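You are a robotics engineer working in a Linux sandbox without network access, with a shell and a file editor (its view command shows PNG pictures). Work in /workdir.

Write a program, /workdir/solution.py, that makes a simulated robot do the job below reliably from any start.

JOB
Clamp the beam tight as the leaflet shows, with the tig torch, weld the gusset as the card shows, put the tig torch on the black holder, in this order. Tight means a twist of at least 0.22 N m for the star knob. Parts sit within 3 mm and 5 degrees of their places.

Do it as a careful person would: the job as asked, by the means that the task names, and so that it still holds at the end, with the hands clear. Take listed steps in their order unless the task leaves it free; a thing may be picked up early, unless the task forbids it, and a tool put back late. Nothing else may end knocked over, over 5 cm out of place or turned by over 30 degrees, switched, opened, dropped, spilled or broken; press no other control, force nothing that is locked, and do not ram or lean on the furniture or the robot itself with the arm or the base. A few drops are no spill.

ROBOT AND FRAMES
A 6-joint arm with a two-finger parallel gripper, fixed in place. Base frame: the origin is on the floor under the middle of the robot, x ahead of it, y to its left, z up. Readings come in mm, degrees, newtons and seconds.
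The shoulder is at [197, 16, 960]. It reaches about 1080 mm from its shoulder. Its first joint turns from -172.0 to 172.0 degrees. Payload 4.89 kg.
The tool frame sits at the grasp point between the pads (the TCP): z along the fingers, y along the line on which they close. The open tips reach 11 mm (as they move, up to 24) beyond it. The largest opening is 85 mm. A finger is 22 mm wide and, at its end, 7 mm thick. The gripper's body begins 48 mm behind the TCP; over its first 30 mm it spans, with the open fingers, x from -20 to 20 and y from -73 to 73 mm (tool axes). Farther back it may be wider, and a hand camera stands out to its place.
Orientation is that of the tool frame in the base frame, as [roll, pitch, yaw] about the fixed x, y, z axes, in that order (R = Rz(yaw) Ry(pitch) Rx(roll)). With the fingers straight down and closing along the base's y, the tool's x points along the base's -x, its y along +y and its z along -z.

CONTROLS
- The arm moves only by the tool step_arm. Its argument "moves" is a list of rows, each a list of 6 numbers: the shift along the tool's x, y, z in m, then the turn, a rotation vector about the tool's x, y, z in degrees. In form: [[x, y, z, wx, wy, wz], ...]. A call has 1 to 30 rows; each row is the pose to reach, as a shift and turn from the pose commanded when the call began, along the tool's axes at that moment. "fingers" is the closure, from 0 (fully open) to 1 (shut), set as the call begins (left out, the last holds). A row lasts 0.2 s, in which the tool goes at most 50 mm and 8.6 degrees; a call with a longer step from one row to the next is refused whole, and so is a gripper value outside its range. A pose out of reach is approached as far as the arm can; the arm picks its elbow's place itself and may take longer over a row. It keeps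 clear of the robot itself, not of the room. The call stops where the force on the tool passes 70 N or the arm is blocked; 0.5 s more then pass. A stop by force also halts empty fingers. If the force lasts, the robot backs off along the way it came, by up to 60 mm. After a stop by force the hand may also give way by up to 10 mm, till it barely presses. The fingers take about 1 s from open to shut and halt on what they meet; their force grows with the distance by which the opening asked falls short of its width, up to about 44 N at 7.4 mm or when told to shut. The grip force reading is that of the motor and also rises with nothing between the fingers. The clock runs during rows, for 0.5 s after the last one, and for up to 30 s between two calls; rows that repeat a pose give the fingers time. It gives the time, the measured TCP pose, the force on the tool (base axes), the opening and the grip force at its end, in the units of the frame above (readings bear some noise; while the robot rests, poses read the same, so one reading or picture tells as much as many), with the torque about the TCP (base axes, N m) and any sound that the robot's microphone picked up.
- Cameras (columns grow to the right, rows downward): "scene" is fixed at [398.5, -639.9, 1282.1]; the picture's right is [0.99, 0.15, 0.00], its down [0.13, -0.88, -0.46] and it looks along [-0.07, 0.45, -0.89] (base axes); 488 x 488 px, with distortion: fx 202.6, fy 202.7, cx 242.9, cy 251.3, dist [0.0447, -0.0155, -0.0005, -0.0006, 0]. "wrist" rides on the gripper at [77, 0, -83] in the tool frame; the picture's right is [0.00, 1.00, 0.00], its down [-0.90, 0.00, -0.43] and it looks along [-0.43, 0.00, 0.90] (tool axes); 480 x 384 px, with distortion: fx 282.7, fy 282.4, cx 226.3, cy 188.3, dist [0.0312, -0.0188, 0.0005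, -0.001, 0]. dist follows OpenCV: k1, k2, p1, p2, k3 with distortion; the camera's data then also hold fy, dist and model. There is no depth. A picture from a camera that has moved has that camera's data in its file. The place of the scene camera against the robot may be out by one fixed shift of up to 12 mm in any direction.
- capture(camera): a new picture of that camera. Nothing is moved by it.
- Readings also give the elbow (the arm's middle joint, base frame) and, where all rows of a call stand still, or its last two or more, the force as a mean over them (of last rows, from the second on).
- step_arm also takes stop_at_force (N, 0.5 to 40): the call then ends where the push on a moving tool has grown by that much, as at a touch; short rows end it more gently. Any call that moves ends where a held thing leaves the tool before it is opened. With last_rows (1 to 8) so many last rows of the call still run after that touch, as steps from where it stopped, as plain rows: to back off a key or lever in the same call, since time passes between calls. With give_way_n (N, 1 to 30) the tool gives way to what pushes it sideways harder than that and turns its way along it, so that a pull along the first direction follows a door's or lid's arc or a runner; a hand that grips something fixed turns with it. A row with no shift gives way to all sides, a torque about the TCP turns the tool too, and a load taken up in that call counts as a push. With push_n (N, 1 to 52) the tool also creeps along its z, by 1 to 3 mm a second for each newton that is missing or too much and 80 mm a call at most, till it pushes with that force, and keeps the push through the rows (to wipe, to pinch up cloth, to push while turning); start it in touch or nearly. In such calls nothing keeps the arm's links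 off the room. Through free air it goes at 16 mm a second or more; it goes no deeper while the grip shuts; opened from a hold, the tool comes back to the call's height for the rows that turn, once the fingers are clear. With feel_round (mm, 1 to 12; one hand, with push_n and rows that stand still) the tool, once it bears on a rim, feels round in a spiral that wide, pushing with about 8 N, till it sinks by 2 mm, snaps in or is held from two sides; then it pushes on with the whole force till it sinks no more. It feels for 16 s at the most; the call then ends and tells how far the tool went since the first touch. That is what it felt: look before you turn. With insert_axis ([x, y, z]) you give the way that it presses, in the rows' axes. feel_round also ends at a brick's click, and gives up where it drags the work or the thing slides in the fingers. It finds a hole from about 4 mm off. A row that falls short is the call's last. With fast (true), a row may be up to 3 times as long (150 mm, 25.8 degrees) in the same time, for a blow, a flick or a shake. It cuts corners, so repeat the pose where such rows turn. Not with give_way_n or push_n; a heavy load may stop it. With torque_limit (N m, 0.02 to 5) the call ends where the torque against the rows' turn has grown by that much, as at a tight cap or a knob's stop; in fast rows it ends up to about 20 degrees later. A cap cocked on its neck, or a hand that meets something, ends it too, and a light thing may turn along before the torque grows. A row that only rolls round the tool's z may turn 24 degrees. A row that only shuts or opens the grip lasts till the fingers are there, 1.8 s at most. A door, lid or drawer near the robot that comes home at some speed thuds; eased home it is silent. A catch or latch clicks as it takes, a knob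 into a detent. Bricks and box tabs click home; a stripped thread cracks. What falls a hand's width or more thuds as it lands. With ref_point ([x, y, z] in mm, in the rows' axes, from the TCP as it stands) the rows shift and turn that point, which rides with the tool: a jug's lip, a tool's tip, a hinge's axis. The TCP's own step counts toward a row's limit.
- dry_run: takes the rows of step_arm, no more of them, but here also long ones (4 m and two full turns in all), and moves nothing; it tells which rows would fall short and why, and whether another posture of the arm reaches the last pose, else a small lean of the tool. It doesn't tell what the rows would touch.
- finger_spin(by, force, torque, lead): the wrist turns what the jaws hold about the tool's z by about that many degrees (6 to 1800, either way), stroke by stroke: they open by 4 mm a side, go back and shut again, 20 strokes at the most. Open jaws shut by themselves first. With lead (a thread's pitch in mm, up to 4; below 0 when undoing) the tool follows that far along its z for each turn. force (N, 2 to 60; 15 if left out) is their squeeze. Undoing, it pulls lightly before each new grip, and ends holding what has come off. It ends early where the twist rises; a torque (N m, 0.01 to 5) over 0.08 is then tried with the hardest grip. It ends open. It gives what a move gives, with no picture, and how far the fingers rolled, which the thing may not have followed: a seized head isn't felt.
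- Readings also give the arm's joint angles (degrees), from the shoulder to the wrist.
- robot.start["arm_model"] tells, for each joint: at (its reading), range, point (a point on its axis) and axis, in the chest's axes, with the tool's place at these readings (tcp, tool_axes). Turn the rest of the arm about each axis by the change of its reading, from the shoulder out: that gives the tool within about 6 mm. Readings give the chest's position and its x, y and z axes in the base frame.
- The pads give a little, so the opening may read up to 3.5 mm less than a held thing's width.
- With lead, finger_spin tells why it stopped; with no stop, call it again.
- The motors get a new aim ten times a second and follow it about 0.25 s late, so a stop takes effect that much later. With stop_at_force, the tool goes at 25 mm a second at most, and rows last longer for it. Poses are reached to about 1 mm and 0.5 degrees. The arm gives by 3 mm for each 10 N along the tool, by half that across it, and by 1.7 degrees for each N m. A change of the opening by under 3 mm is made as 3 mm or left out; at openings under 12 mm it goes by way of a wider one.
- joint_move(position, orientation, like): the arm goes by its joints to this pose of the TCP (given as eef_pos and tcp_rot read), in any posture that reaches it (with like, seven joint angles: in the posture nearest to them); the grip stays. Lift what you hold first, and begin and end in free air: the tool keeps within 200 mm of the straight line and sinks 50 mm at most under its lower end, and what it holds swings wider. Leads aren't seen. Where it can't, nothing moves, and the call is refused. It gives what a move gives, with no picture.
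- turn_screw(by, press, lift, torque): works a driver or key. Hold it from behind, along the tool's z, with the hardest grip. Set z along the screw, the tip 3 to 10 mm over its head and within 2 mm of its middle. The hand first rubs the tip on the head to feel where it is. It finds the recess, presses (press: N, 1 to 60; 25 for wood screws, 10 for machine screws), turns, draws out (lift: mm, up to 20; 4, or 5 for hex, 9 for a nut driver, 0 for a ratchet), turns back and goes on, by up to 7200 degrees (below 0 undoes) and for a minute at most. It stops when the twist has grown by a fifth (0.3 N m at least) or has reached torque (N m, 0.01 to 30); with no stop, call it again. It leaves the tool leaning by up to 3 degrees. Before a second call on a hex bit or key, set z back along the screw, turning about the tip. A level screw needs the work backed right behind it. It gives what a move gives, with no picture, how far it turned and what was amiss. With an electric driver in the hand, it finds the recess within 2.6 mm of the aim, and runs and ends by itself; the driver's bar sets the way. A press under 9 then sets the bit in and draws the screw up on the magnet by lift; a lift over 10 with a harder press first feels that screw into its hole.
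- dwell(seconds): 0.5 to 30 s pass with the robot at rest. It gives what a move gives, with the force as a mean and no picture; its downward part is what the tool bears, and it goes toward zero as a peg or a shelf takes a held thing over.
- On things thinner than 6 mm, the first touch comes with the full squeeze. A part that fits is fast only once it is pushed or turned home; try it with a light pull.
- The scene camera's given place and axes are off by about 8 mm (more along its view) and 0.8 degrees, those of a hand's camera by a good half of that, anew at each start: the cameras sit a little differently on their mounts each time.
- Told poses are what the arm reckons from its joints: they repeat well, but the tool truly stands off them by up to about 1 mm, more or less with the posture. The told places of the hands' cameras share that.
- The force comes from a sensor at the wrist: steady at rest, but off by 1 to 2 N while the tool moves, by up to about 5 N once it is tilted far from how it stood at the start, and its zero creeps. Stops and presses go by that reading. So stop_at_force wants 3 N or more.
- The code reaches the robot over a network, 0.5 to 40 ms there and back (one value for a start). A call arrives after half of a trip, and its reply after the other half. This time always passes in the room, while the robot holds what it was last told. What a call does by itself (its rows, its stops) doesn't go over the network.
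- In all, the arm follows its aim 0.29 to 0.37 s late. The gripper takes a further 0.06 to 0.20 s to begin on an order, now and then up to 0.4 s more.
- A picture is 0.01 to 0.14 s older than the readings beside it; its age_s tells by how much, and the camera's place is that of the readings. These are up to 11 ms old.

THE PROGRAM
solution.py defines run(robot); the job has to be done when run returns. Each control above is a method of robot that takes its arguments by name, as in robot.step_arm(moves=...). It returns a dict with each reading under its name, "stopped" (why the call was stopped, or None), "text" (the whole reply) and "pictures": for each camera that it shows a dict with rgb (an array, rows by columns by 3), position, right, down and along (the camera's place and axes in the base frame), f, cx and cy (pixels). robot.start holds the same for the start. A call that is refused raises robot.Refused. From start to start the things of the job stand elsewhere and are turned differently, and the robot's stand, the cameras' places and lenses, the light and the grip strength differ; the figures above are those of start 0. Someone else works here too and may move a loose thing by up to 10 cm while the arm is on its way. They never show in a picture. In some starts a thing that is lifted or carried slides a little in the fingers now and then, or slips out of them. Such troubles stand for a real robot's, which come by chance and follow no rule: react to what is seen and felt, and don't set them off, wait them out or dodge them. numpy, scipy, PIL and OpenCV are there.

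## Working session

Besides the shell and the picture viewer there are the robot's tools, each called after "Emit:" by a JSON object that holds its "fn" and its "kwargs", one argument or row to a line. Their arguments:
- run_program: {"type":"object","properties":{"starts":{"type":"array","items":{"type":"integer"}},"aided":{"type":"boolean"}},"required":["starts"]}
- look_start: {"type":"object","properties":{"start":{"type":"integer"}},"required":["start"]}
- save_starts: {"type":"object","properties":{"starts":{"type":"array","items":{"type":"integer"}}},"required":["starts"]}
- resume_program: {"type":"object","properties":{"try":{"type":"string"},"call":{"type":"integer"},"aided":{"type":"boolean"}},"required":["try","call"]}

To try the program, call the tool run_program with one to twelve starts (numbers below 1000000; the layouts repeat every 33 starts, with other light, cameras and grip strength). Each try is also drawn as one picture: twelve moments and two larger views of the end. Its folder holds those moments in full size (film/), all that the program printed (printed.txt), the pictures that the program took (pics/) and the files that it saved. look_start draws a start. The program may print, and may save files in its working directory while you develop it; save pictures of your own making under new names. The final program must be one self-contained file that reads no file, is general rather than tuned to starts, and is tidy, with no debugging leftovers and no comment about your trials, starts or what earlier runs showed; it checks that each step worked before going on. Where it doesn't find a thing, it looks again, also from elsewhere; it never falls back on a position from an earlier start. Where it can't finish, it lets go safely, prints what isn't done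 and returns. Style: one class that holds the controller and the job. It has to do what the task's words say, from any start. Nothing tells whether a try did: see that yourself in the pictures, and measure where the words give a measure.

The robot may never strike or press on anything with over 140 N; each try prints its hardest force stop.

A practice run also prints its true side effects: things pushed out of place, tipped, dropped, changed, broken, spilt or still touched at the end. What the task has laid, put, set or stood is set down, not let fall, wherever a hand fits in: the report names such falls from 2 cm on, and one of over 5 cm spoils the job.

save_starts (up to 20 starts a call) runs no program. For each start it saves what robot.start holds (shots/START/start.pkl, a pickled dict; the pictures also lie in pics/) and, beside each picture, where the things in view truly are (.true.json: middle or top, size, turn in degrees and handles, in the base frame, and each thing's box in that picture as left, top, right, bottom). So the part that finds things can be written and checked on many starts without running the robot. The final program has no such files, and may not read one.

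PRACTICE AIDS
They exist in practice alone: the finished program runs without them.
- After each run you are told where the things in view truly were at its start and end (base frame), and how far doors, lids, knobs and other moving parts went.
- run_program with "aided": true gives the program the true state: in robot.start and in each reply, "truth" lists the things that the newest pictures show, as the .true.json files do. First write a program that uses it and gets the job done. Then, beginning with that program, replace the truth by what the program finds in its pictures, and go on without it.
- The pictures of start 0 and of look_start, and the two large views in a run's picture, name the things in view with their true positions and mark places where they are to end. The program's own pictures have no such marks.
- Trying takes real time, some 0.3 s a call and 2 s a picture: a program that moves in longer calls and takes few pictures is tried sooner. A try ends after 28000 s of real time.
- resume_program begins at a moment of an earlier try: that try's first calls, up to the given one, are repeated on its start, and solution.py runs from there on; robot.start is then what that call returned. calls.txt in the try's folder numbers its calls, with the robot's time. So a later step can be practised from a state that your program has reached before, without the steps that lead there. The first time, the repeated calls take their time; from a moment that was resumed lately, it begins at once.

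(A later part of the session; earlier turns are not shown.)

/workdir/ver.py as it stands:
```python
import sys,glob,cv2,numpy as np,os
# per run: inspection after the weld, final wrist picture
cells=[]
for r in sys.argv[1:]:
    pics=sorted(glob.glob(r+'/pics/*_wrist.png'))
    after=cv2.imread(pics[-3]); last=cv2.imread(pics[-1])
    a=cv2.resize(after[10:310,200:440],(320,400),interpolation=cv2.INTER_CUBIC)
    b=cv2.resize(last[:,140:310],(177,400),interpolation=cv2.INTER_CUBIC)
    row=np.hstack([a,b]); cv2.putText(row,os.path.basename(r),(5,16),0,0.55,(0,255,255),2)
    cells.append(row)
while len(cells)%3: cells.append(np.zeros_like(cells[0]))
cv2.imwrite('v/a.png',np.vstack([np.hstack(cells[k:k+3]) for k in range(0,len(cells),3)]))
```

View /workdir/v/a.png

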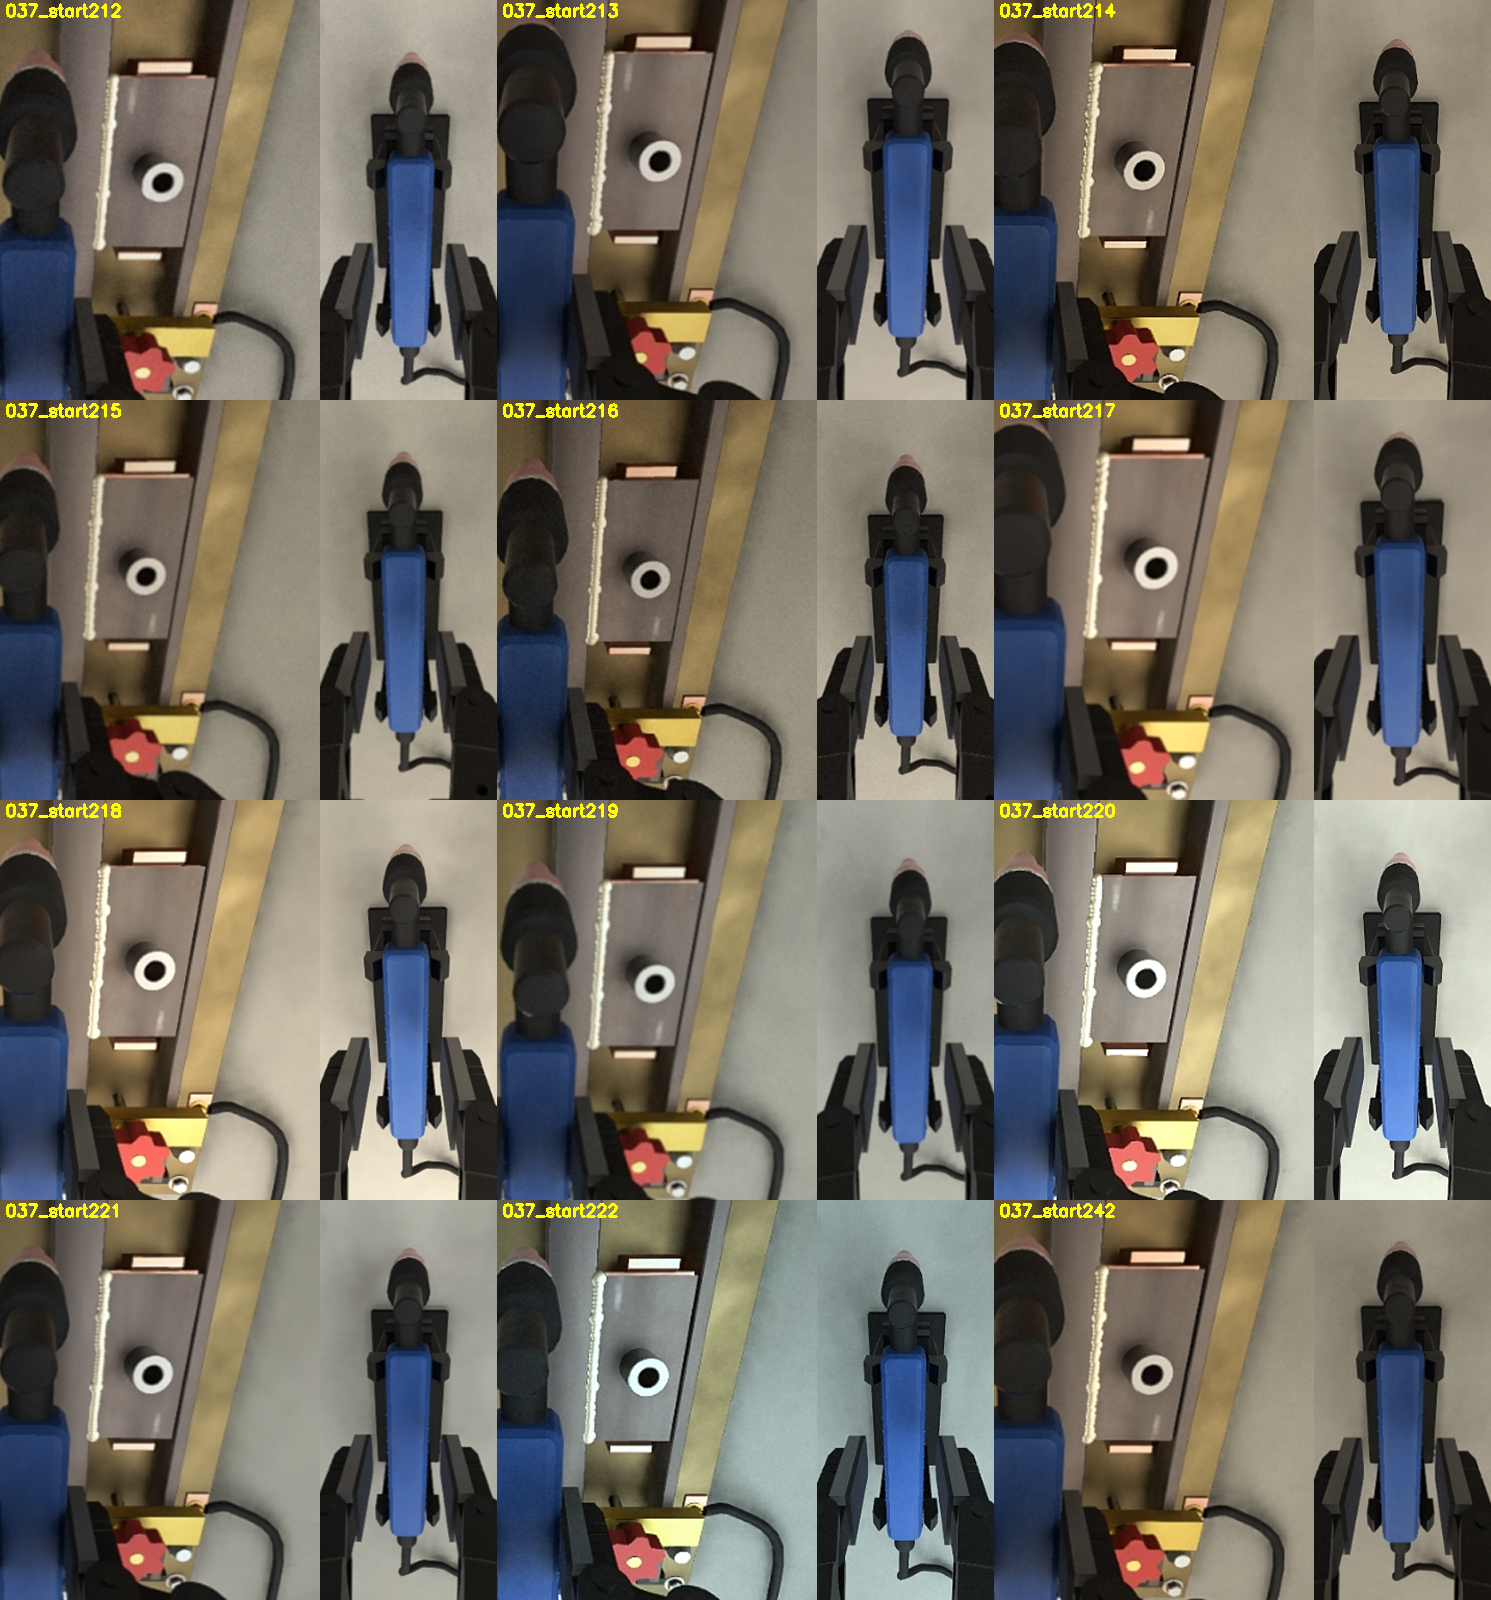

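Emit:
{"fn": "run_program", "kwargs": {
  "starts": [223,224,225,226,227,228,229,230,231,232,233,234]
}}

```text
start 223: the program ran to its end; ended at 980 s after 363 calls; force stops 0; side effects: none; picture: runs/038_start223/film.png
truly, at the start (base frame, mm): locating pin middle [393.0, 505.0, 762.0], turned 139.0 degrees; locating pin middle [420.0, 769.0, 762.0], turned -92.0 degrees; locating pin middle [520.0, 491.0, 762.0], turned 45.0 degrees; locating pin middle [510.0, 830.0, 762.0], turned 45.0 degrees; locating pin middle [874.0, 494.0, 762.0], turned 36.0 degrees; locating pin middle [477.0, 511.0, 762.0], turned -67.0 degrees; short square tube middle [563.0, 309.0, 752.0], turned -42.0 degrees; flat bar middle [605.0, 350.0, 756.0], turned -45.0 degrees; channel rib middle [440.0, 554.0, 752.0], turned 82.0 degrees; channel rib middle [695.0, 619.0, 752.0], turned -63.0 degrees; gusset middle [333.0, 655.0, 753.0], turned -31.0 degrees; clamp strap middle [869.0, 185.0, 746.0], turned 115.0 degrees; clamp strap middle [984.0, 233.0, 746.0], turned -18.0 degrees; star knob middle [944.0, 122.0, 752.0], turned -30.0 degrees; star knob middle [700.0, 135.0, 752.0], turned -58.0 degrees; tig torch middle [808.0, 104.0, 805.0], turned -45.0 degrees
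truly, at the end (base frame, mm): locating pin middle [765.0, 298.0, 767.0], turned 64.0 degrees; locating pin middle [569.0, 524.0, 767.0], turned 155.0 degrees; locating pin middle [581.0, 482.0, 767.0], turned 37.0 degrees; locating pin middle [807.0, 286.0, 767.0], turned -120.0 degrees; short square tube middle [688.0, 405.0, 770.0], turned -45.0 degrees; flat bar middle [735.0, 452.0, 770.0], turned -45.0 degrees; channel rib middle [613.0, 534.0, 770.0], turned -45.0 degrees; channel rib middle [817.0, 328.0, 770.0], turned -45.0 degrees; gusset middle [715.0, 432.0, 792.0], turned -45.0 degrees; clamp strap middle [789.0, 357.0, 789.0], turned 135.0 degrees; clamp strap middle [641.0, 506.0, 789.0], turned -45.0 degrees; star knob middle [640.0, 506.0, 808.0], turned 78.0 degrees; star knob middle [788.0, 357.0, 807.0], turned -42.0 degrees; tig torch middle [808.0, 105.0, 805.0], turned -45.0 degrees; tig torch lead middle [1149.0, 145.0, 754.0]
The beam is clamped, the gusset is welded and the tig torch is on its holder.

start 224: the program ran to its end; ended at 1089 s after 425 calls; force stops 0; side effects: none; picture: runs/038_start224/film.png
truly, at the start (base frame, mm): locating pin middle [674.0, 228.0, 762.0], turned -162.0 degrees; locating pin middle [562.0, 6.0, 762.0], turned 74.0 degrees; locating pin middle [902.0, -138.0, 762.0], turned 150.0 degrees; locating pin middle [557.0, -44.0, 762.0], turned 95.0 degrees; locating pin middle [609.0, 199.0, 762.0], turned -13.0 degrees; locating pin middle [546.0, 130.0, 762.0], turned 158.0 degrees; short square tube middle [552.0, -284.0, 752.0], turned 77.0 degrees; flat bar middle [625.0, -230.0, 756.0], turned -90.0 degrees; channel rib middle [905.0, -77.0, 752.0], turned 154.0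 degrees; channel rib middle [761.0, 232.0, 752.0], turned -159.0 degrees; gusset middle [642.0, 32.0, 753.0], turned 97.0 degrees; clamp strap middle [901.0, -358.0, 746.0], turned -98.0 degrees; clamp strap middle [819.0, -642.0, 746.0], turned -137.0 degrees; star knob middle [729.0, -542.0, 752.0], turned 152.0 degrees; star knob middle [839.0, -488.0, 752.0], turned 118.0 degrees; tig torch middle [595.0, -547.0, 805.0], turned -90.0 degrees
truly, at the end (base frame, mm): locating pin middle [701.0, -120.0, 767.0], turned 93.0 degrees; locating pin middle [723.0, -419.0, 767.0], turned 20.0 degrees; locating pin middle [701.0, -380.0, 767.0], turned 53.0 degrees; short square tube middle [723.0, -251.0, 770.0], turned 90.0 degrees; flat bar middle [790.0, -250.0, 770.0], turned -90.0 degrees; channel rib middle [761.0, -395.0, 770.0], turned -90.0 degrees; channel rib middle [761.0, -105.0, 770.0], turned 90.0 degrees; gusset middle [761.0, -249.0, 792.0], turned 90.0 degrees; clamp strap middle [760.0, -355.0, 789.0], turned -90.0 degrees; clamp strap middle [761.0, -145.0, 789.0], turned -90.0 degrees; star knob middle [760.0, -355.0, 807.0], turned 143.0 degrees; star knob middle [760.0, -145.0, 807.0], turned 140.0 degrees; tig torch middle [596.0, -548.0, 805.0], turned -90.0 degrees; black holder top [595.0, -545.0, 760.0], turned 90.0 degrees; tig torch lead middle [866.0, -760.0, 754.0]
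The beam is clamped, the gusset is welded and the tig torch is on its holder.

start 225: the program ran to its end; ended at 1096 s after 399 calls; force stops 0; side effects: none; picture: runs/038_start225/film.png
truly, at the start (base frame, mm): locating pin middle [267.0, 612.0, 762.0], turned 47.0 degrees; locating pin middle [428.0, 448.0, 762.0], turned 44.0 degrees; locating pin middle [445.0, 544.0, 762.0], turned 152.0 degrees; locating pin middle [248.0, 578.0, 762.0], turned 89.0 degrees; locating pin middle [365.0, 774.0, 762.0], turned -28.0 degrees; locating pin middle [828.0, 543.0, 762.0], turned -75.0 degrees; short square tube middle [566.0, 260.0, 752.0], turned 138.0 degrees; flat bar middle [569.0, 385.0, 756.0], turned -45.0 degrees; channel rib middle [369.0, 525.0, 752.0], turned -178.0 degrees; channel rib middle [301.0, 688.0, 752.0], turned 16.0 degrees; gusset middle [403.0, 626.0, 753.0], turned -149.0 degrees; clamp strap middle [939.0, 129.0, 746.0], turned -168.0 degrees; clamp strap middle [722.0, 91.0, 746.0], turned -146.0 degrees; star knob middle [997.0, 234.0, 752.0], turned -36.0 degrees; star knob middle [808.0, 228.0, 752.0], turned 174.0 degrees; tig torch middle [772.0, 140.0, 805.0], turned -45.0 degrees
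truly, at the end (base frame, mm): locating pin middle [729.0, 333.0, 767.0], turned -119.0 degrees; locating pin middle [771.0, 321.0, 767.0], turned -31.0 degrees; locating pin middle [616.0, 589.0, 767.0], turned 62.0 degrees; locating pin middle [545.0, 517.0, 767.0], turned 59.0 degrees; locating pin middle [532.0, 560.0, 767.0], turned -134.0 degrees; short square tube middle [652.0, 440.0, 770.0], turned 135.0 degrees; flat bar middle [699.0, 487.0, 770.0], turned -45.0 degrees; channel rib middle [781.0, 364.0, 770.0], turned 135.0 degrees; channel rib middle [577.0, 570.0, 770.0], turned 135.0 degrees; gusset middle [678.0, 467.0, 792.0], turned 135.0 degrees; clamp strap middle [753.0, 393.0, 789.0], turned -45.0 degrees; clamp strap middle [605.0, 542.0, 789.0], turned -45.0 degrees; star knob middle [605.0, 541.0, 808.0], turned 74.0 degrees; star knob middle [753.0, 392.0, 807.0], turned 126.0 degrees; tig torch middle [772.0, 140.0, 805.0], turned -45.0 degrees; tig torch lead middle [1114.0, 180.0, 754.0]
The beam is clamped, the gusset is welded and the tig torch is on its holder.

start 226: the program ran to its end; ended at 1024 s after 385 calls; force stops 0; side effects: none; picture: runs/038_start226/film.png
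truly, at the start (base frame, mm): locating pin middle [610.0, -409.0, 762.0], turned 163.0 degrees; locating pin middle [469.0, -269.0, 762.0], turned -136.0 degrees; locating pin middle [623.0, -361.0, 762.0], turned 162.0 degrees; locating pin middle [780.0, -437.0, 762.0], turned 154.0 degrees; short square tube middle [311.0, -397.0, 752.0], turned 47.0 degrees; flat bar middle [350.0, -463.0, 756.0], turned -135.0 degrees; channel rib middle [675.0, -516.0, 752.0], turned -139.0 degrees; channel rib middle [520.0, -196.0, 752.0], turned 149.0 degrees; gusset middle [710.0, -160.0, 753.0], turned -177.0 degrees; clamp strap middle [293.0, -821.0, 746.0], turned 89.0 degrees; clamp strap middle [545.0, -662.0, 746.0], turned 108.0 degrees; star knob middle [187.0, -712.0, 752.0], turned -18.0 degrees; star knob middle [126.0, -770.0, 752.0], turned -158.0 degrees; tig torch middle [104.0, -666.0, 805.0], turned -135.0 degrees
truly, at the end (base frame, mm): locating pin middle [285.0, -666.0, 767.0], turned 141.0 degrees; short square tube middle [405.0, -547.0, 770.0], turned 45.0 degrees; flat bar middle [452.0, -594.0, 770.0], turned -135.0 degrees; channel rib middle [329.0, -676.0, 770.0], turned -135.0 degrees; channel rib middle [534.0, -471.0, 770.0], turned 45.0 degrees; gusset middle [431.0, -574.0, 792.0], turned -135.0 degrees; clamp strap middle [358.0, -648.0, 789.0], turned -135.0 degrees; clamp strap middle [505.0, -500.0, 789.0], turned -135.0 degrees; star knob middle [357.0, -647.0, 808.0], turned 40.0 degrees; star knob middle [506.0, -499.0, 808.0], turned -78.0 degrees; tig torch middle [105.0, -667.0, 805.0], turned -135.0 degrees; tig torch lead middle [146.0, -1008.0, 754.0]
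The beam is clamped, the gusset is welded and the tig torch is on its holder.

start 227: the program ran to its end; ended at 1357 s after 476 calls; force stops 0; side effects: none; picture: runs/038_start227/film.png
truly, at the start (base frame, mm): locating pin middle [169.0, 571.0, 762.0], turned 155.0 degrees; locating pin middle [386.0, 733.0, 762.0], turned 104.0 degrees; locating pin middle [28.0, 594.0, 762.0], turned -87.0 degrees; locating pin middle [223.0, 627.0, 762.0], turned -72.0 degrees; locating pin middle [78.0, 707.0, 762.0], turned 59.0 degrees; locating pin middle [540.0, 591.0, 762.0], turned -146.0 degrees; short square tube middle [324.0, 309.0, 752.0], turned 137.0 degrees; flat bar middle [322.0, 421.0, 756.0], turned -45.0 degrees; channel rib middle [42.0, 798.0, 752.0], turned -41.0 degrees; channel rib middle [133.0, 744.0, 752.0], turned -150.0 degrees; gusset middle [123.0, 635.0, 753.0], turned -124.0 degrees; clamp strap middle [620.0, 304.0, 746.0], turned -43.0 degrees; clamp strap middle [743.0, 298.0, 746.0], turned 60.0 degrees; star knob middle [644.0, 176.0, 752.0], turned -139.0 degrees; star knob middle [677.0, 386.0, 752.0], turned -179.0 degrees; tig torch middle [525.0, 175.0, 805.0], turned -45.0 degrees
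truly, at the end (base frame, mm): locating pin middle [297.0, 552.0, 767.0], turned 80.0 degrees; locating pin middle [368.0, 624.0, 767.0], turned 14.0 degrees; locating pin middle [481.0, 368.0, 767.0], turned 149.0 degrees; locating pin middle [285.0, 594.0, 767.0], turned -79.0 degrees; locating pin middle [524.0, 356.0, 767.0], turned -16.0 degrees; locating pin middle [553.0, 440.0, 767.0], turned -139.0 degrees; short square tube middle [404.0, 475.0, 770.0], turned 135.0 degrees; flat bar middle [452.0, 522.0, 770.0], turned -45.0 degrees; channel rib middle [533.0, 400.0, 770.0], turned 135.0 degrees; channel rib middle [328.0, 604.0, 770.0], turned 135.0 degrees; gusset middle [431.0, 502.0, 792.0], turned 135.0 degrees; clamp strap middle [356.0, 576.0, 789.0], turned 135.0 degrees; clamp strap middle [505.0, 428.0, 789.0], turned -45.0 degrees; star knob middle [506.0, 428.0, 807.0], turned -112.0 degrees; star knob middle [357.0, 576.0, 808.0], turned -99.0 degrees; tig torch middle [525.0, 174.0, 805.0], turned -45.0 degrees
The pin slipped out of the fingers.
The square tube slipped out of the fingers.
The gusset slipped out of the fingers.
The beam is clamped, the gusset is welded and the tig torch is on its holder.

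start 228: the program ran to its end; ended at 1545 s after 607 calls; force stops 0; side effects: none; picture: runs/038_start228/film.png
truly, at the start (base frame, mm): locating pin middle [873.0, -39.0, 762.0], turned 42.0 degrees; locating pin middle [929.0, 100.0, 762.0], turned 73.0 degrees; locating pin middle [689.0, 18.0, 762.0], turned -38.0 degrees; locating pin middle [703.0, 108.0, 762.0], turned 98.0 degrees; locating pin middle [640.0, -46.0, 762.0], turned 114.0 degrees; locating pin middle [904.0, 188.0, 748.0], turned -46.0 degrees; short square tube middle [604.0, -240.0, 752.0], turned -82.0 degrees; flat bar middle [675.0, -230.0, 756.0], turned -90.0 degrees; channel rib middle [834.0, 213.0, 752.0], turned 88.0 degrees; channel rib middle [928.0, 43.0, 752.0], turned -160.0 degrees; gusset middle [630.0, 76.0, 753.0], turned -82.0 degrees; clamp strap middle [752.0, -524.0, 746.0], turned -110.0 degrees; clamp strap middle [880.0, -616.0, 746.0], turned -65.0 degrees; star knob middle [592.0, -476.0, 752.0], turned 150.0 degrees; tig torch middle [645.0, -547.0, 805.0], turned -90.0 degrees; black holder top [645.0, -545.0, 760.0], turned 90.0 degrees
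truly, at the end (base frame, mm): locating pin middle [773.0, -418.0, 767.0], turned 39.0 degrees; short square tube middle [773.0, -250.0, 770.0], turned -90.0 degrees; flat bar middle [840.0, -250.0, 770.0], turned -90.0 degrees; channel rib middle [811.0, -104.0, 770.0], turned 90.0 degrees; gusset middle [811.0, -249.0, 792.0], turned -90.0 degrees; clamp strap middle [810.0, -355.0, 789.0], turned -90.0 degrees; clamp strap middle [811.0, -144.0, 789.0], turned 90.0 degrees; star knob middle [810.0, -355.0, 807.0], turned 148.0 degrees; star knob middle [810.0, -145.0, 808.0], turned -25.0 degrees; tig torch middle [645.0, -548.0, 805.0], turned -90.0 degrees; black holder top [645.0, -545.0, 760.0], turned 90.0 degrees; tig torch lead middle [915.0, -761.0, 754.0]
The pin slipped out of the fingers.
The pin slipped out of the fingers.
The flat bar slipped out of the fingers.
The beam is clamped, the gusset is welded and the tig torch is on its holder.

start 229: the program ran to its end; ended at 1174 s after 446 calls; force stops 0; side effects: none; picture: runs/038_start229/film.png
truly, at the start (base frame, mm): locating pin middle [713.0, -361.0, 762.0], turned -124.0 degrees; locating pin middle [783.0, -518.0, 762.0], turned -160.0 degrees; locating pin middle [600.0, -330.0, 762.0], turned 55.0 degrees; locating pin middle [644.0, -418.0, 762.0], turned -84.0 degrees; locating pin middle [366.0, -524.0, 748.0], turned 42.0 degrees; locating pin middle [442.0, -375.0, 762.0], turned -13.0 degrees; short square tube middle [281.0, -568.0, 752.0], turned -130.0 degrees; flat bar middle [228.0, -762.0, 752.0], turned 39.0 degrees; channel rib middle [528.0, -330.0, 752.0], turned 108.0 degrees; channel rib middle [710.0, -427.0, 752.0], turned -136.0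 degrees; gusset middle [492.0, -477.0, 753.0], turned -116.0 degrees; clamp strap middle [280.0, -1003.0, 746.0], turned -51.0 degrees; clamp strap middle [125.0, -998.0, 746.0], turned -164.0 degrees; star knob middle [140.0, -725.0, 752.0], turned 143.0 degrees; tig torch middle [69.0, -843.0, 805.0], turned -135.0 degrees; black holder top [71.0, -841.0, 760.0], turned 45.0 degrees
truly, at the end (base frame, mm): locating pin middle [250.0, -843.0, 767.0], turned -144.0 degrees; short square tube middle [369.0, -724.0, 770.0], turned -135.0 degrees; flat bar middle [416.0, -770.0, 770.0], turned 45.0 degrees; channel rib middle [294.0, -852.0, 770.0], turned 45.0 degrees; channel rib middle [499.0, -647.0, 770.0], turned -135.0 degrees; gusset middle [396.0, -750.0, 792.0], turned -135.0 degrees; clamp strap middle [471.0, -676.0, 789.0], turned 45.0 degrees; clamp strap middle [322.0, -824.0, 789.0], turned -135.0 degrees; star knob middle [470.0, -675.0, 807.0], turned 37.0 degrees; tig torch middle [69.0, -844.0, 805.0], turned -135.0 degrees; black holder top [71.0, -841.0, 760.0], turned 45.0 degrees; tig torch lead middle [110.0, -1185.0, 754.0]
The beam is clamped, the gusset is welded and the tig torch is on its holder.

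start 230: the program ran to its end; ended at 1778 s after 700 calls; force stops 0; side effects: none; picture: runs/038_start230/film.png
truly, at the start (base frame, mm): locating pin middle [734.0, 487.0, 762.0], turned 69.0 degrees; locating pin middle [503.0, 302.0, 762.0], turned 177.0 degrees; locating pin middle [837.0, 342.0, 762.0], turned -55.0 degrees; locating pin middle [869.0, 395.0, 762.0], turned 159.0 degrees; locating pin middle [486.0, 261.0, 762.0], turned 78.0 degrees; locating pin middle [850.0, 57.0, 762.0], turned 7.0 degrees; short square tube middle [497.0, -17.0, 752.0], turned 92.0 degrees; flat bar middle [575.0, 20.0, 756.0], turned -90.0 degrees; channel rib middle [843.0, -9.0, 752.0], turned -58.0 degrees; channel rib middle [839.0, 169.0, 752.0], turned -126.0 degrees; gusset middle [554.0, 475.0, 753.0], turned 128.0 degrees; clamp strap middle [849.0, -338.0, 746.0], turned -82.0 degrees; clamp strap middle [602.0, -384.0, 746.0], turned 178.0 degrees; star knob middle [665.0, -309.0, 752.0], turned 103.0 degrees; star knob middle [638.0, -236.0, 752.0], turned 79.0 degrees; tig torch middle [545.0, -297.0, 805.0], turned -90.0 degrees
truly, at the end (base frame, mm): locating pin middle [651.0, -130.0, 767.0], turned -44.0 degrees; locating pin middle [672.0, 169.0, 767.0], turned 170.0 degrees; locating pin middle [651.0, 130.0, 767.0], turned 53.0 degrees; locating pin middle [673.0, -169.0, 767.0], turned 3.0 degrees; short square tube middle [673.0, 0.0, 770.0], turned 90.0 degrees; flat bar middle [740.0, -1.0, 770.0], turned -90.0 degrees; channel rib middle [711.0, 145.0, 770.0], turned -90.0 degrees; gusset middle [711.0, 1.0, 792.0], turned 90.0 degrees; clamp strap middle [710.0, -106.0, 789.0], turned -90.0 degrees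; clamp strap middle [710.0, 104.0, 789.0], turned -90.0 degrees; star knob middle [710.0, 105.0, 807.0], turned 141.0 degrees; star knob middle [710.0, -105.0, 808.0], turned 154.0 degrees; tig torch middle [546.0, -298.0, 805.0], turned -90.0 degrees; black holder top [545.0, -295.0, 760.0], turned 90.0 degrees; tig torch lead middle [817.0, -509.0, 754.0]
The pin slipped out of the fingers.
The pin slipped out of the fingers.
The rib slipped out of the fingers.
The star knob slipped out of the fingers.
The star knob slipped out of the fingers.
The beam is clamped, the gusset is welded and the tig torch is on its holder.

start 231: the program ran to its end; ended at 1069 s after 405 calls; force stops 0; side effects: none; picture: runs/038_start231/film.png
truly, at the start (base frame, mm): locating pin middle [668.0, -102.0, 762.0], turned -4.0 degrees; locating pin middle [505.0, 14.0, 762.0], turned 26.0 degrees; locating pin middle [411.0, 148.0, 762.0], turned 59.0 degrees; locating pin middle [488.0, 243.0, 762.0], turned 89.0 degrees; locating pin middle [562.0, 216.0, 762.0], turned -138.0 degrees; locating pin middle [363.0, -88.0, 762.0], turned 178.0 degrees; short square tube middle [359.0, -279.0, 752.0], turned -73.0 degrees; flat bar middle [451.0, -330.0, 752.0], turned 90.0 degrees; channel rib middle [374.0, -16.0, 752.0], turned 31.0 degrees; channel rib middle [663.0, -156.0, 752.0], turned -8.0 degrees; gusset middle [385.0, 75.0, 753.0], turned 178.0 degrees; clamp strap middle [321.0, -569.0, 746.0], turned 13.0 degrees; clamp strap middle [679.0, -596.0, 746.0], turned 160.0 degrees; star knob middle [491.0, -603.0, 752.0], turned 153.0 degrees; star knob middle [705.0, -298.0, 752.0], turned 80.0 degrees; tig torch middle [395.0, -547.0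, 805.0], turned -90.0 degrees
truly, at the end (base frame, mm): locating pin middle [501.0, -379.0, 767.0], turned -109.0 degrees; locating pin middle [602.0, -119.0, 767.0], turned -38.0 degrees; locating pin middle [501.0, -119.0, 767.0], turned -17.0 degrees; locating pin middle [522.0, -80.0, 767.0], turned 117.0 degrees; locating pin middle [523.0, -419.0, 767.0], turned 163.0 degrees; short square tube middle [523.0, -250.0, 770.0], turned -90.0 degrees; flat bar middle [590.0, -251.0, 770.0], turned 90.0 degrees; channel rib middle [559.0, -104.0, 770.0], turned -90.0 degrees; channel rib middle [561.0, -394.0, 770.0], turned 90.0 degrees; gusset middle [560.0, -249.0, 792.0], turned 90.0 degrees; clamp strap middle [561.0, -144.0, 789.0], turned 90.0 degrees; clamp strap middle [560.0, -354.0, 789.0], turned -90.0 degrees; star knob middle [560.0, -145.0, 808.0], turned -84.0 degrees; star knob middle [560.0, -355.0, 808.0], turned 93.0 degrees; tig torch middle [395.0, -547.0, 805.0], turned -90.0 degrees; black holder top [395.0, -545.0, 760.0], turned 90.0 degrees
The beam is clamped, the gusset is welded and the tig torch is on its holder.

start 232: the program ran to its end; ended at 1114 s after 424 calls; force stops 0; side effects: none; picture: runs/038_start232/film.png
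truly, at the start (base frame, mm): locating pin middle [768.0, 37.0, 762.0], turned 27.0 degrees; locating pin middle [737.0, 322.0, 762.0], turned 17.0 degrees; locating pin middle [588.0, -171.0, 754.0], turned -104.0 degrees; locating pin middle [880.0, -62.0, 762.0], turned -180.0 degrees; locating pin middle [697.0, 95.0, 762.0], turned 21.0 degrees; locating pin middle [614.0, 220.0, 762.0], turned 175.0 degrees; short square tube middle [553.0, -211.0, 752.0], turned -91.0 degrees; flat bar middle [512.0, -45.0, 752.0], turned 89.0 degrees; channel rib middle [637.0, 23.0, 752.0], turned 168.0 degrees; channel rib middle [895.0, 101.0, 752.0], turned 127.0 degrees; gusset middle [603.0, 125.0, 753.0], turned 109.0 degrees; clamp strap middle [823.0, -451.0, 746.0], turned 81.0 degrees; clamp strap middle [690.0, -473.0, 746.0], turned -13.0 degrees; star knob middle [783.0, -539.0, 752.0], turned -118.0 degrees; star knob middle [525.0, -427.0, 752.0], turned -24.0 degrees; tig torch middle [595.0, -497.0, 805.0], turned -90.0 degrees
truly, at the end (base frame, mm): locating pin middle [722.0, -369.0, 767.0], turned -56.0 degrees; locating pin middle [722.0, -31.0, 767.0], turned -96.0 degrees; locating pin middle [701.0, -70.0, 767.0], turned -133.0 degrees; locating pin middle [701.0, -330.0, 767.0], turned 70.0 degrees; short square tube middle [723.0, -200.0, 770.0], turned -90.0 degrees; flat bar middle [790.0, -200.0, 770.0], turned 90.0 degrees; channel rib middle [760.0, -55.0, 770.0], turned -90.0 degrees; gusset middle [760.0, -200.0, 792.0], turned 90.0 degrees; clamp strap middle [760.0, -304.0, 789.0], turned 90.0 degrees; clamp strap middle [760.0, -95.0, 789.0], turned 90.0 degrees; star knob middle [760.0, -305.0, 807.0], turned -157.0 degrees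; star knob middle [760.0, -95.0, 807.0], turned -39.0 degrees; tig torch middle [595.0, -498.0, 805.0], turned -90.0 degrees; black holder top [595.0, -495.0, 760.0], turned 90.0 degrees; tig torch lead middle [866.0, -710.0, 754.0]
The beam is clamped, the gusset is welded and the tig torch is on its holder.

start 233: the program ran to its end; ended at 1297 s after 502 calls; force stops 0; side effects: none; picture: runs/038_start233/film.png
truly, at the start (base frame, mm): locating pin middle [634.0, -91.0, 762.0], turned -95.0 degrees; locating pin middle [745.0, 69.0, 762.0], turned 14.0 degrees; locating pin middle [768.0, 143.0, 762.0], turned -139.0 degrees; locating pin middle [532.0, 8.0, 762.0], turned 43.0 degrees; locating pin middle [867.0, -95.0, 762.0], turned 49.0 degrees; locating pin middle [652.0, -224.0, 749.0], turned -81.0 degrees; short square tube middle [578.0, -192.0, 752.0], turned -85.0 degrees; flat bar middle [625.0, -280.0, 756.0], turned -90.0 degrees; channel rib middle [674.0, 115.0, 752.0], turned -26.0 degrees; channel rib middle [678.0, -25.0, 752.0], turned 139.0 degrees; gusset middle [589.0, 118.0, 753.0], turned -104.0 degrees; clamp strap middle [673.0, -609.0, 746.0], turned -9.0 degrees; clamp strap middle [887.0, -299.0, 746.0], turned 26.0 degrees; star knob middle [541.0, -536.0, 752.0], turned -68.0 degrees; star knob middle [796.0, -643.0, 752.0], turned -167.0 degrees; tig torch middle [595.0, -597.0, 805.0], turned -90.0 degrees
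truly, at the end (base frame, mm): locating pin middle [723.0, -469.0, 767.0], turned -170.0 degrees; short square tube middle [722.0, -300.0, 770.0], turned -90.0 degrees; tig torch middle [595.0, -597.0, 805.0], turned -90.0 degrees; black holder top [595.0, -595.0, 760.0], turned 90.0 degrees; tig torch lead middle [866.0, -810.0, 754.0]
The pin slipped out of the fingers.
The pin slipped out of the fingers.
The beam is clamped, the gusset is welded and the tig torch is on its holder.

start 234: the program ran to its end; ended at 1304 s after 506 calls; force stops 0; side effects: none; picture: runs/038_start234/film.png
truly, at the start (base frame, mm): locating pin middle [886.0, -283.0, 762.0], turned -99.0 degrees; locating pin middle [764.0, -379.0, 762.0], turned 159.0 degrees; locating pin middle [712.0, -114.0, 762.0], turned 0.0 degrees; locating pin middle [816.0, -208.0, 768.0], turned 89.0 degrees; locating pin middle [803.0, -326.0, 762.0], turned 24.0 degrees; locating pin middle [665.0, -198.0, 762.0], turned 111.0 degrees; short square tube middle [439.0, -284.0, 752.0], turned 41.0 degrees; flat bar middle [491.0, -322.0, 756.0], turned -135.0 degrees; channel rib middle [684.0, -518.0, 752.0], turned -1.0 degrees; channel rib middle [648.0, -78.0, 752.0], turned 67.0 degrees; gusset middle [935.0, -101.0, 753.0], turned 135.0 degrees; clamp strap middle [375.0, -581.0, 746.0], turned -145.0 degrees; clamp strap middle [309.0, -647.0, 746.0], turned -132.0 degrees; star knob middle [216.0, -479.0, 752.0], turned -28.0 degrees; star knob middle [414.0, -719.0, 752.0], turned 93.0 degrees; tig torch middle [246.0, -525.0, 805.0], turned -135.0 degrees
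truly, at the end (base frame, mm): locating pin middle [623.0, -298.0, 767.0], turned -121.0 degrees; locating pin middle [427.0, -525.0, 767.0], turned -83.0 degrees; locating pin middle [666.0, -285.0, 767.0], turned 89.0 degrees; locating pin middle [439.0, -482.0, 767.0], turned -113.0 degrees; short square tube middle [547.0, -405.0, 770.0], turned 45.0 degrees; flat bar middle [594.0, -453.0, 770.0], turned -135.0 degrees; channel rib middle [676.0, -330.0, 770.0], turned -135.0 degrees; gusset middle [572.0, -432.0, 792.0], turned 45.0 degrees; clamp strap middle [647.0, -358.0, 789.0], turned 45.0 degrees; clamp strap middle [498.0, -507.0, 789.0], turned 45.0 degrees; star knob middle [647.0, -357.0, 807.0], turned 51.0 degrees; star knob middle [499.0, -506.0, 807.0], turned -92.0 degrees; tig torch middle [246.0, -526.0, 805.0], turned -135.0 degrees; black holder top [247.0, -523.0, 760.0], turned 45.0 degrees; tig torch lead middle [287.0, -867.0, 754.0]
The pin slipped out of the fingers.
The pin slipped out of the fingers.
The star knob slipped out of the fingers.
The star knob slipped out of the fingers.
The beam is clamped, the gusset is welded and the tig torch is on its holder.
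```

```bash
cd /workdir; python3 ver.py runs/038_start*
```

```text
(no output)
```

View /workdir/v/a.png

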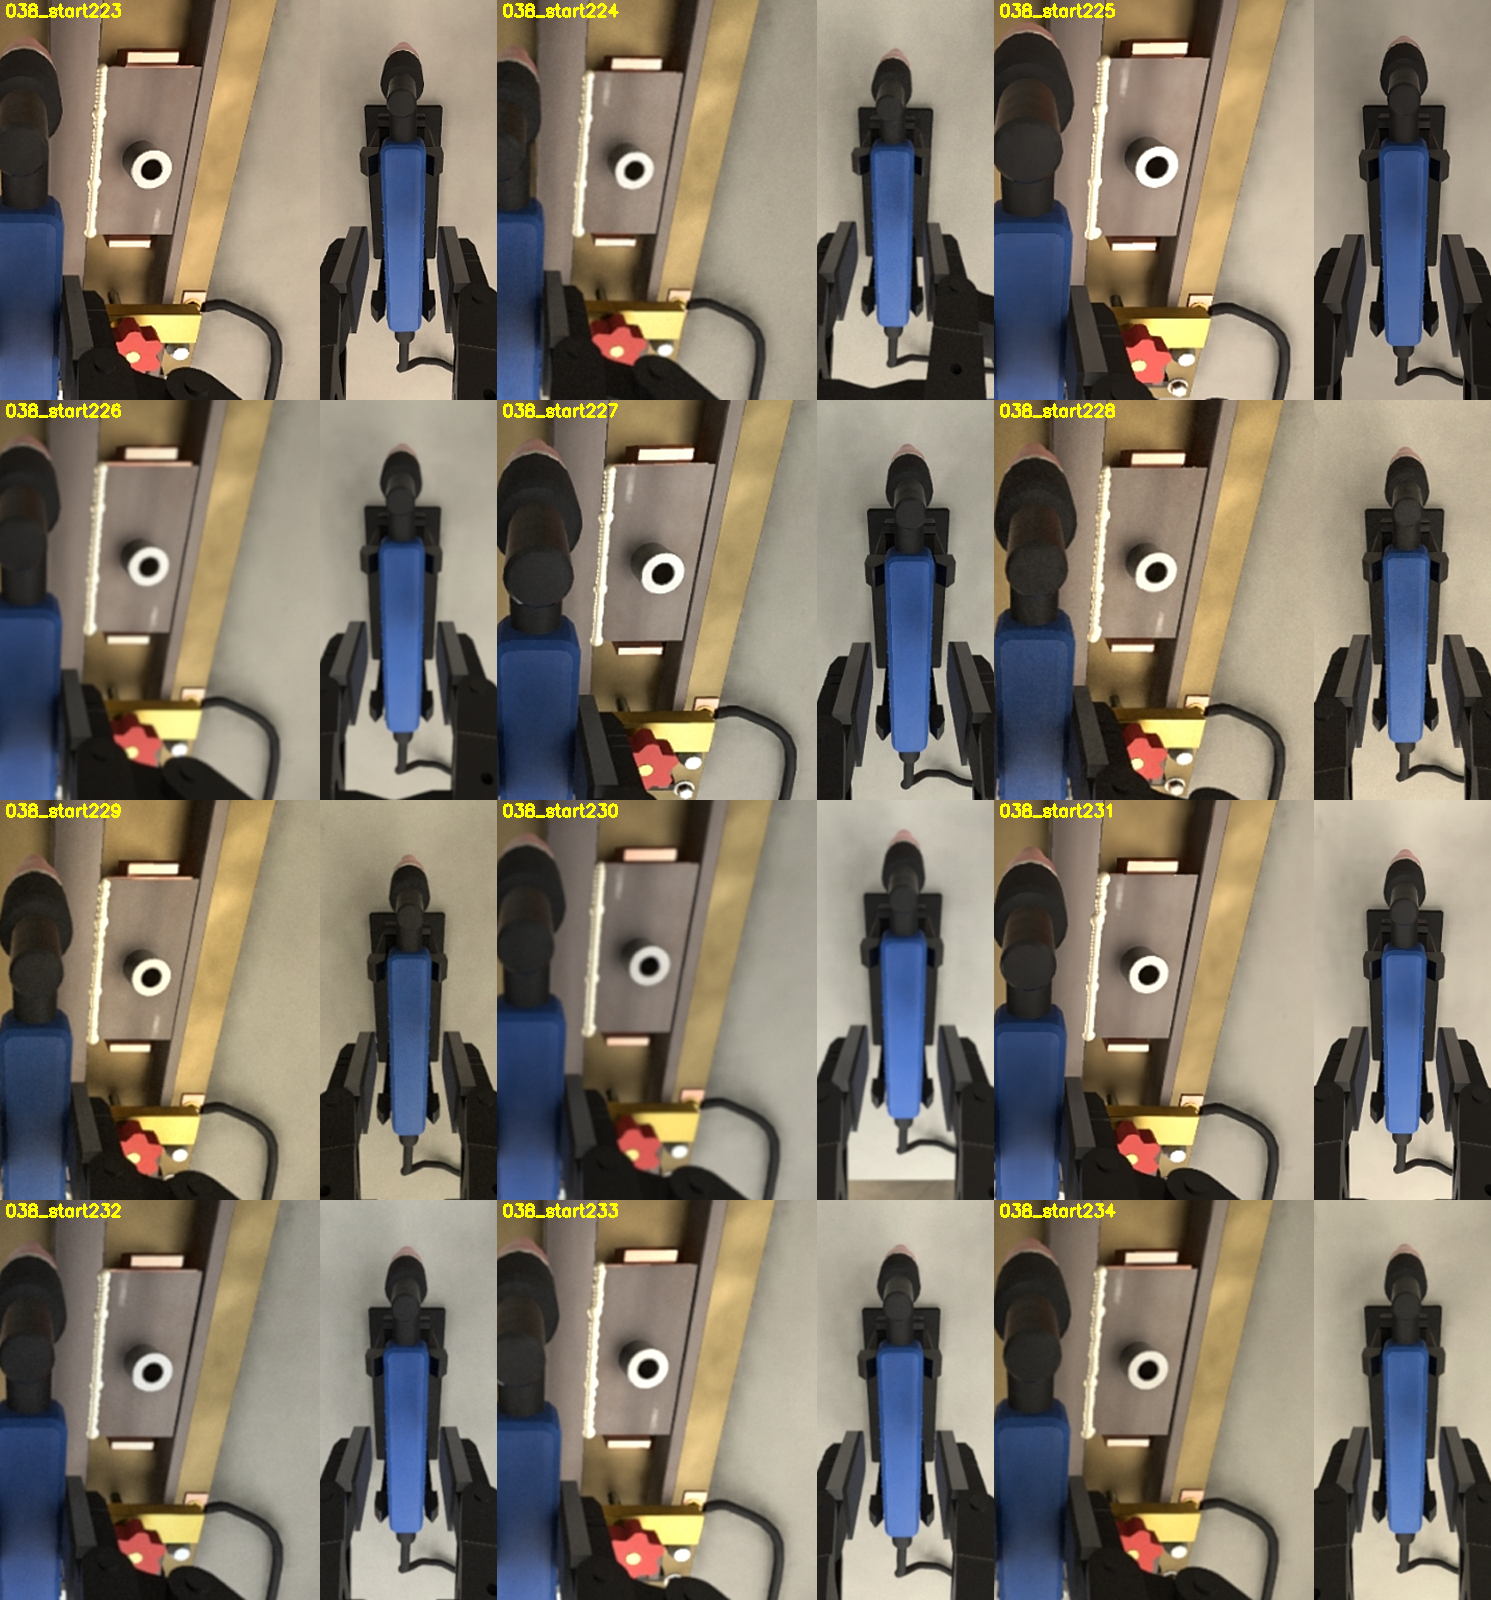

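```bash
cd /workdir && cmp solution.py final_v2.py && echo same && wc -l solution.py && ls runs | tail -30
```

```text
same
1930 solution.py
036_start11
036_start110
036_start143
036_start209
036_start44
036_start77
037_start212
037_start213
037_start214
037_start215
037_start216
037_start217
037_start218
037_start219
037_start220
037_start221
037_start222
037_start242
038_start223
038_start224
038_start225
038_start226
038_start227
038_start228
038_start229
038_start230
038_start231
038_start232
038_start233
038_start234
```

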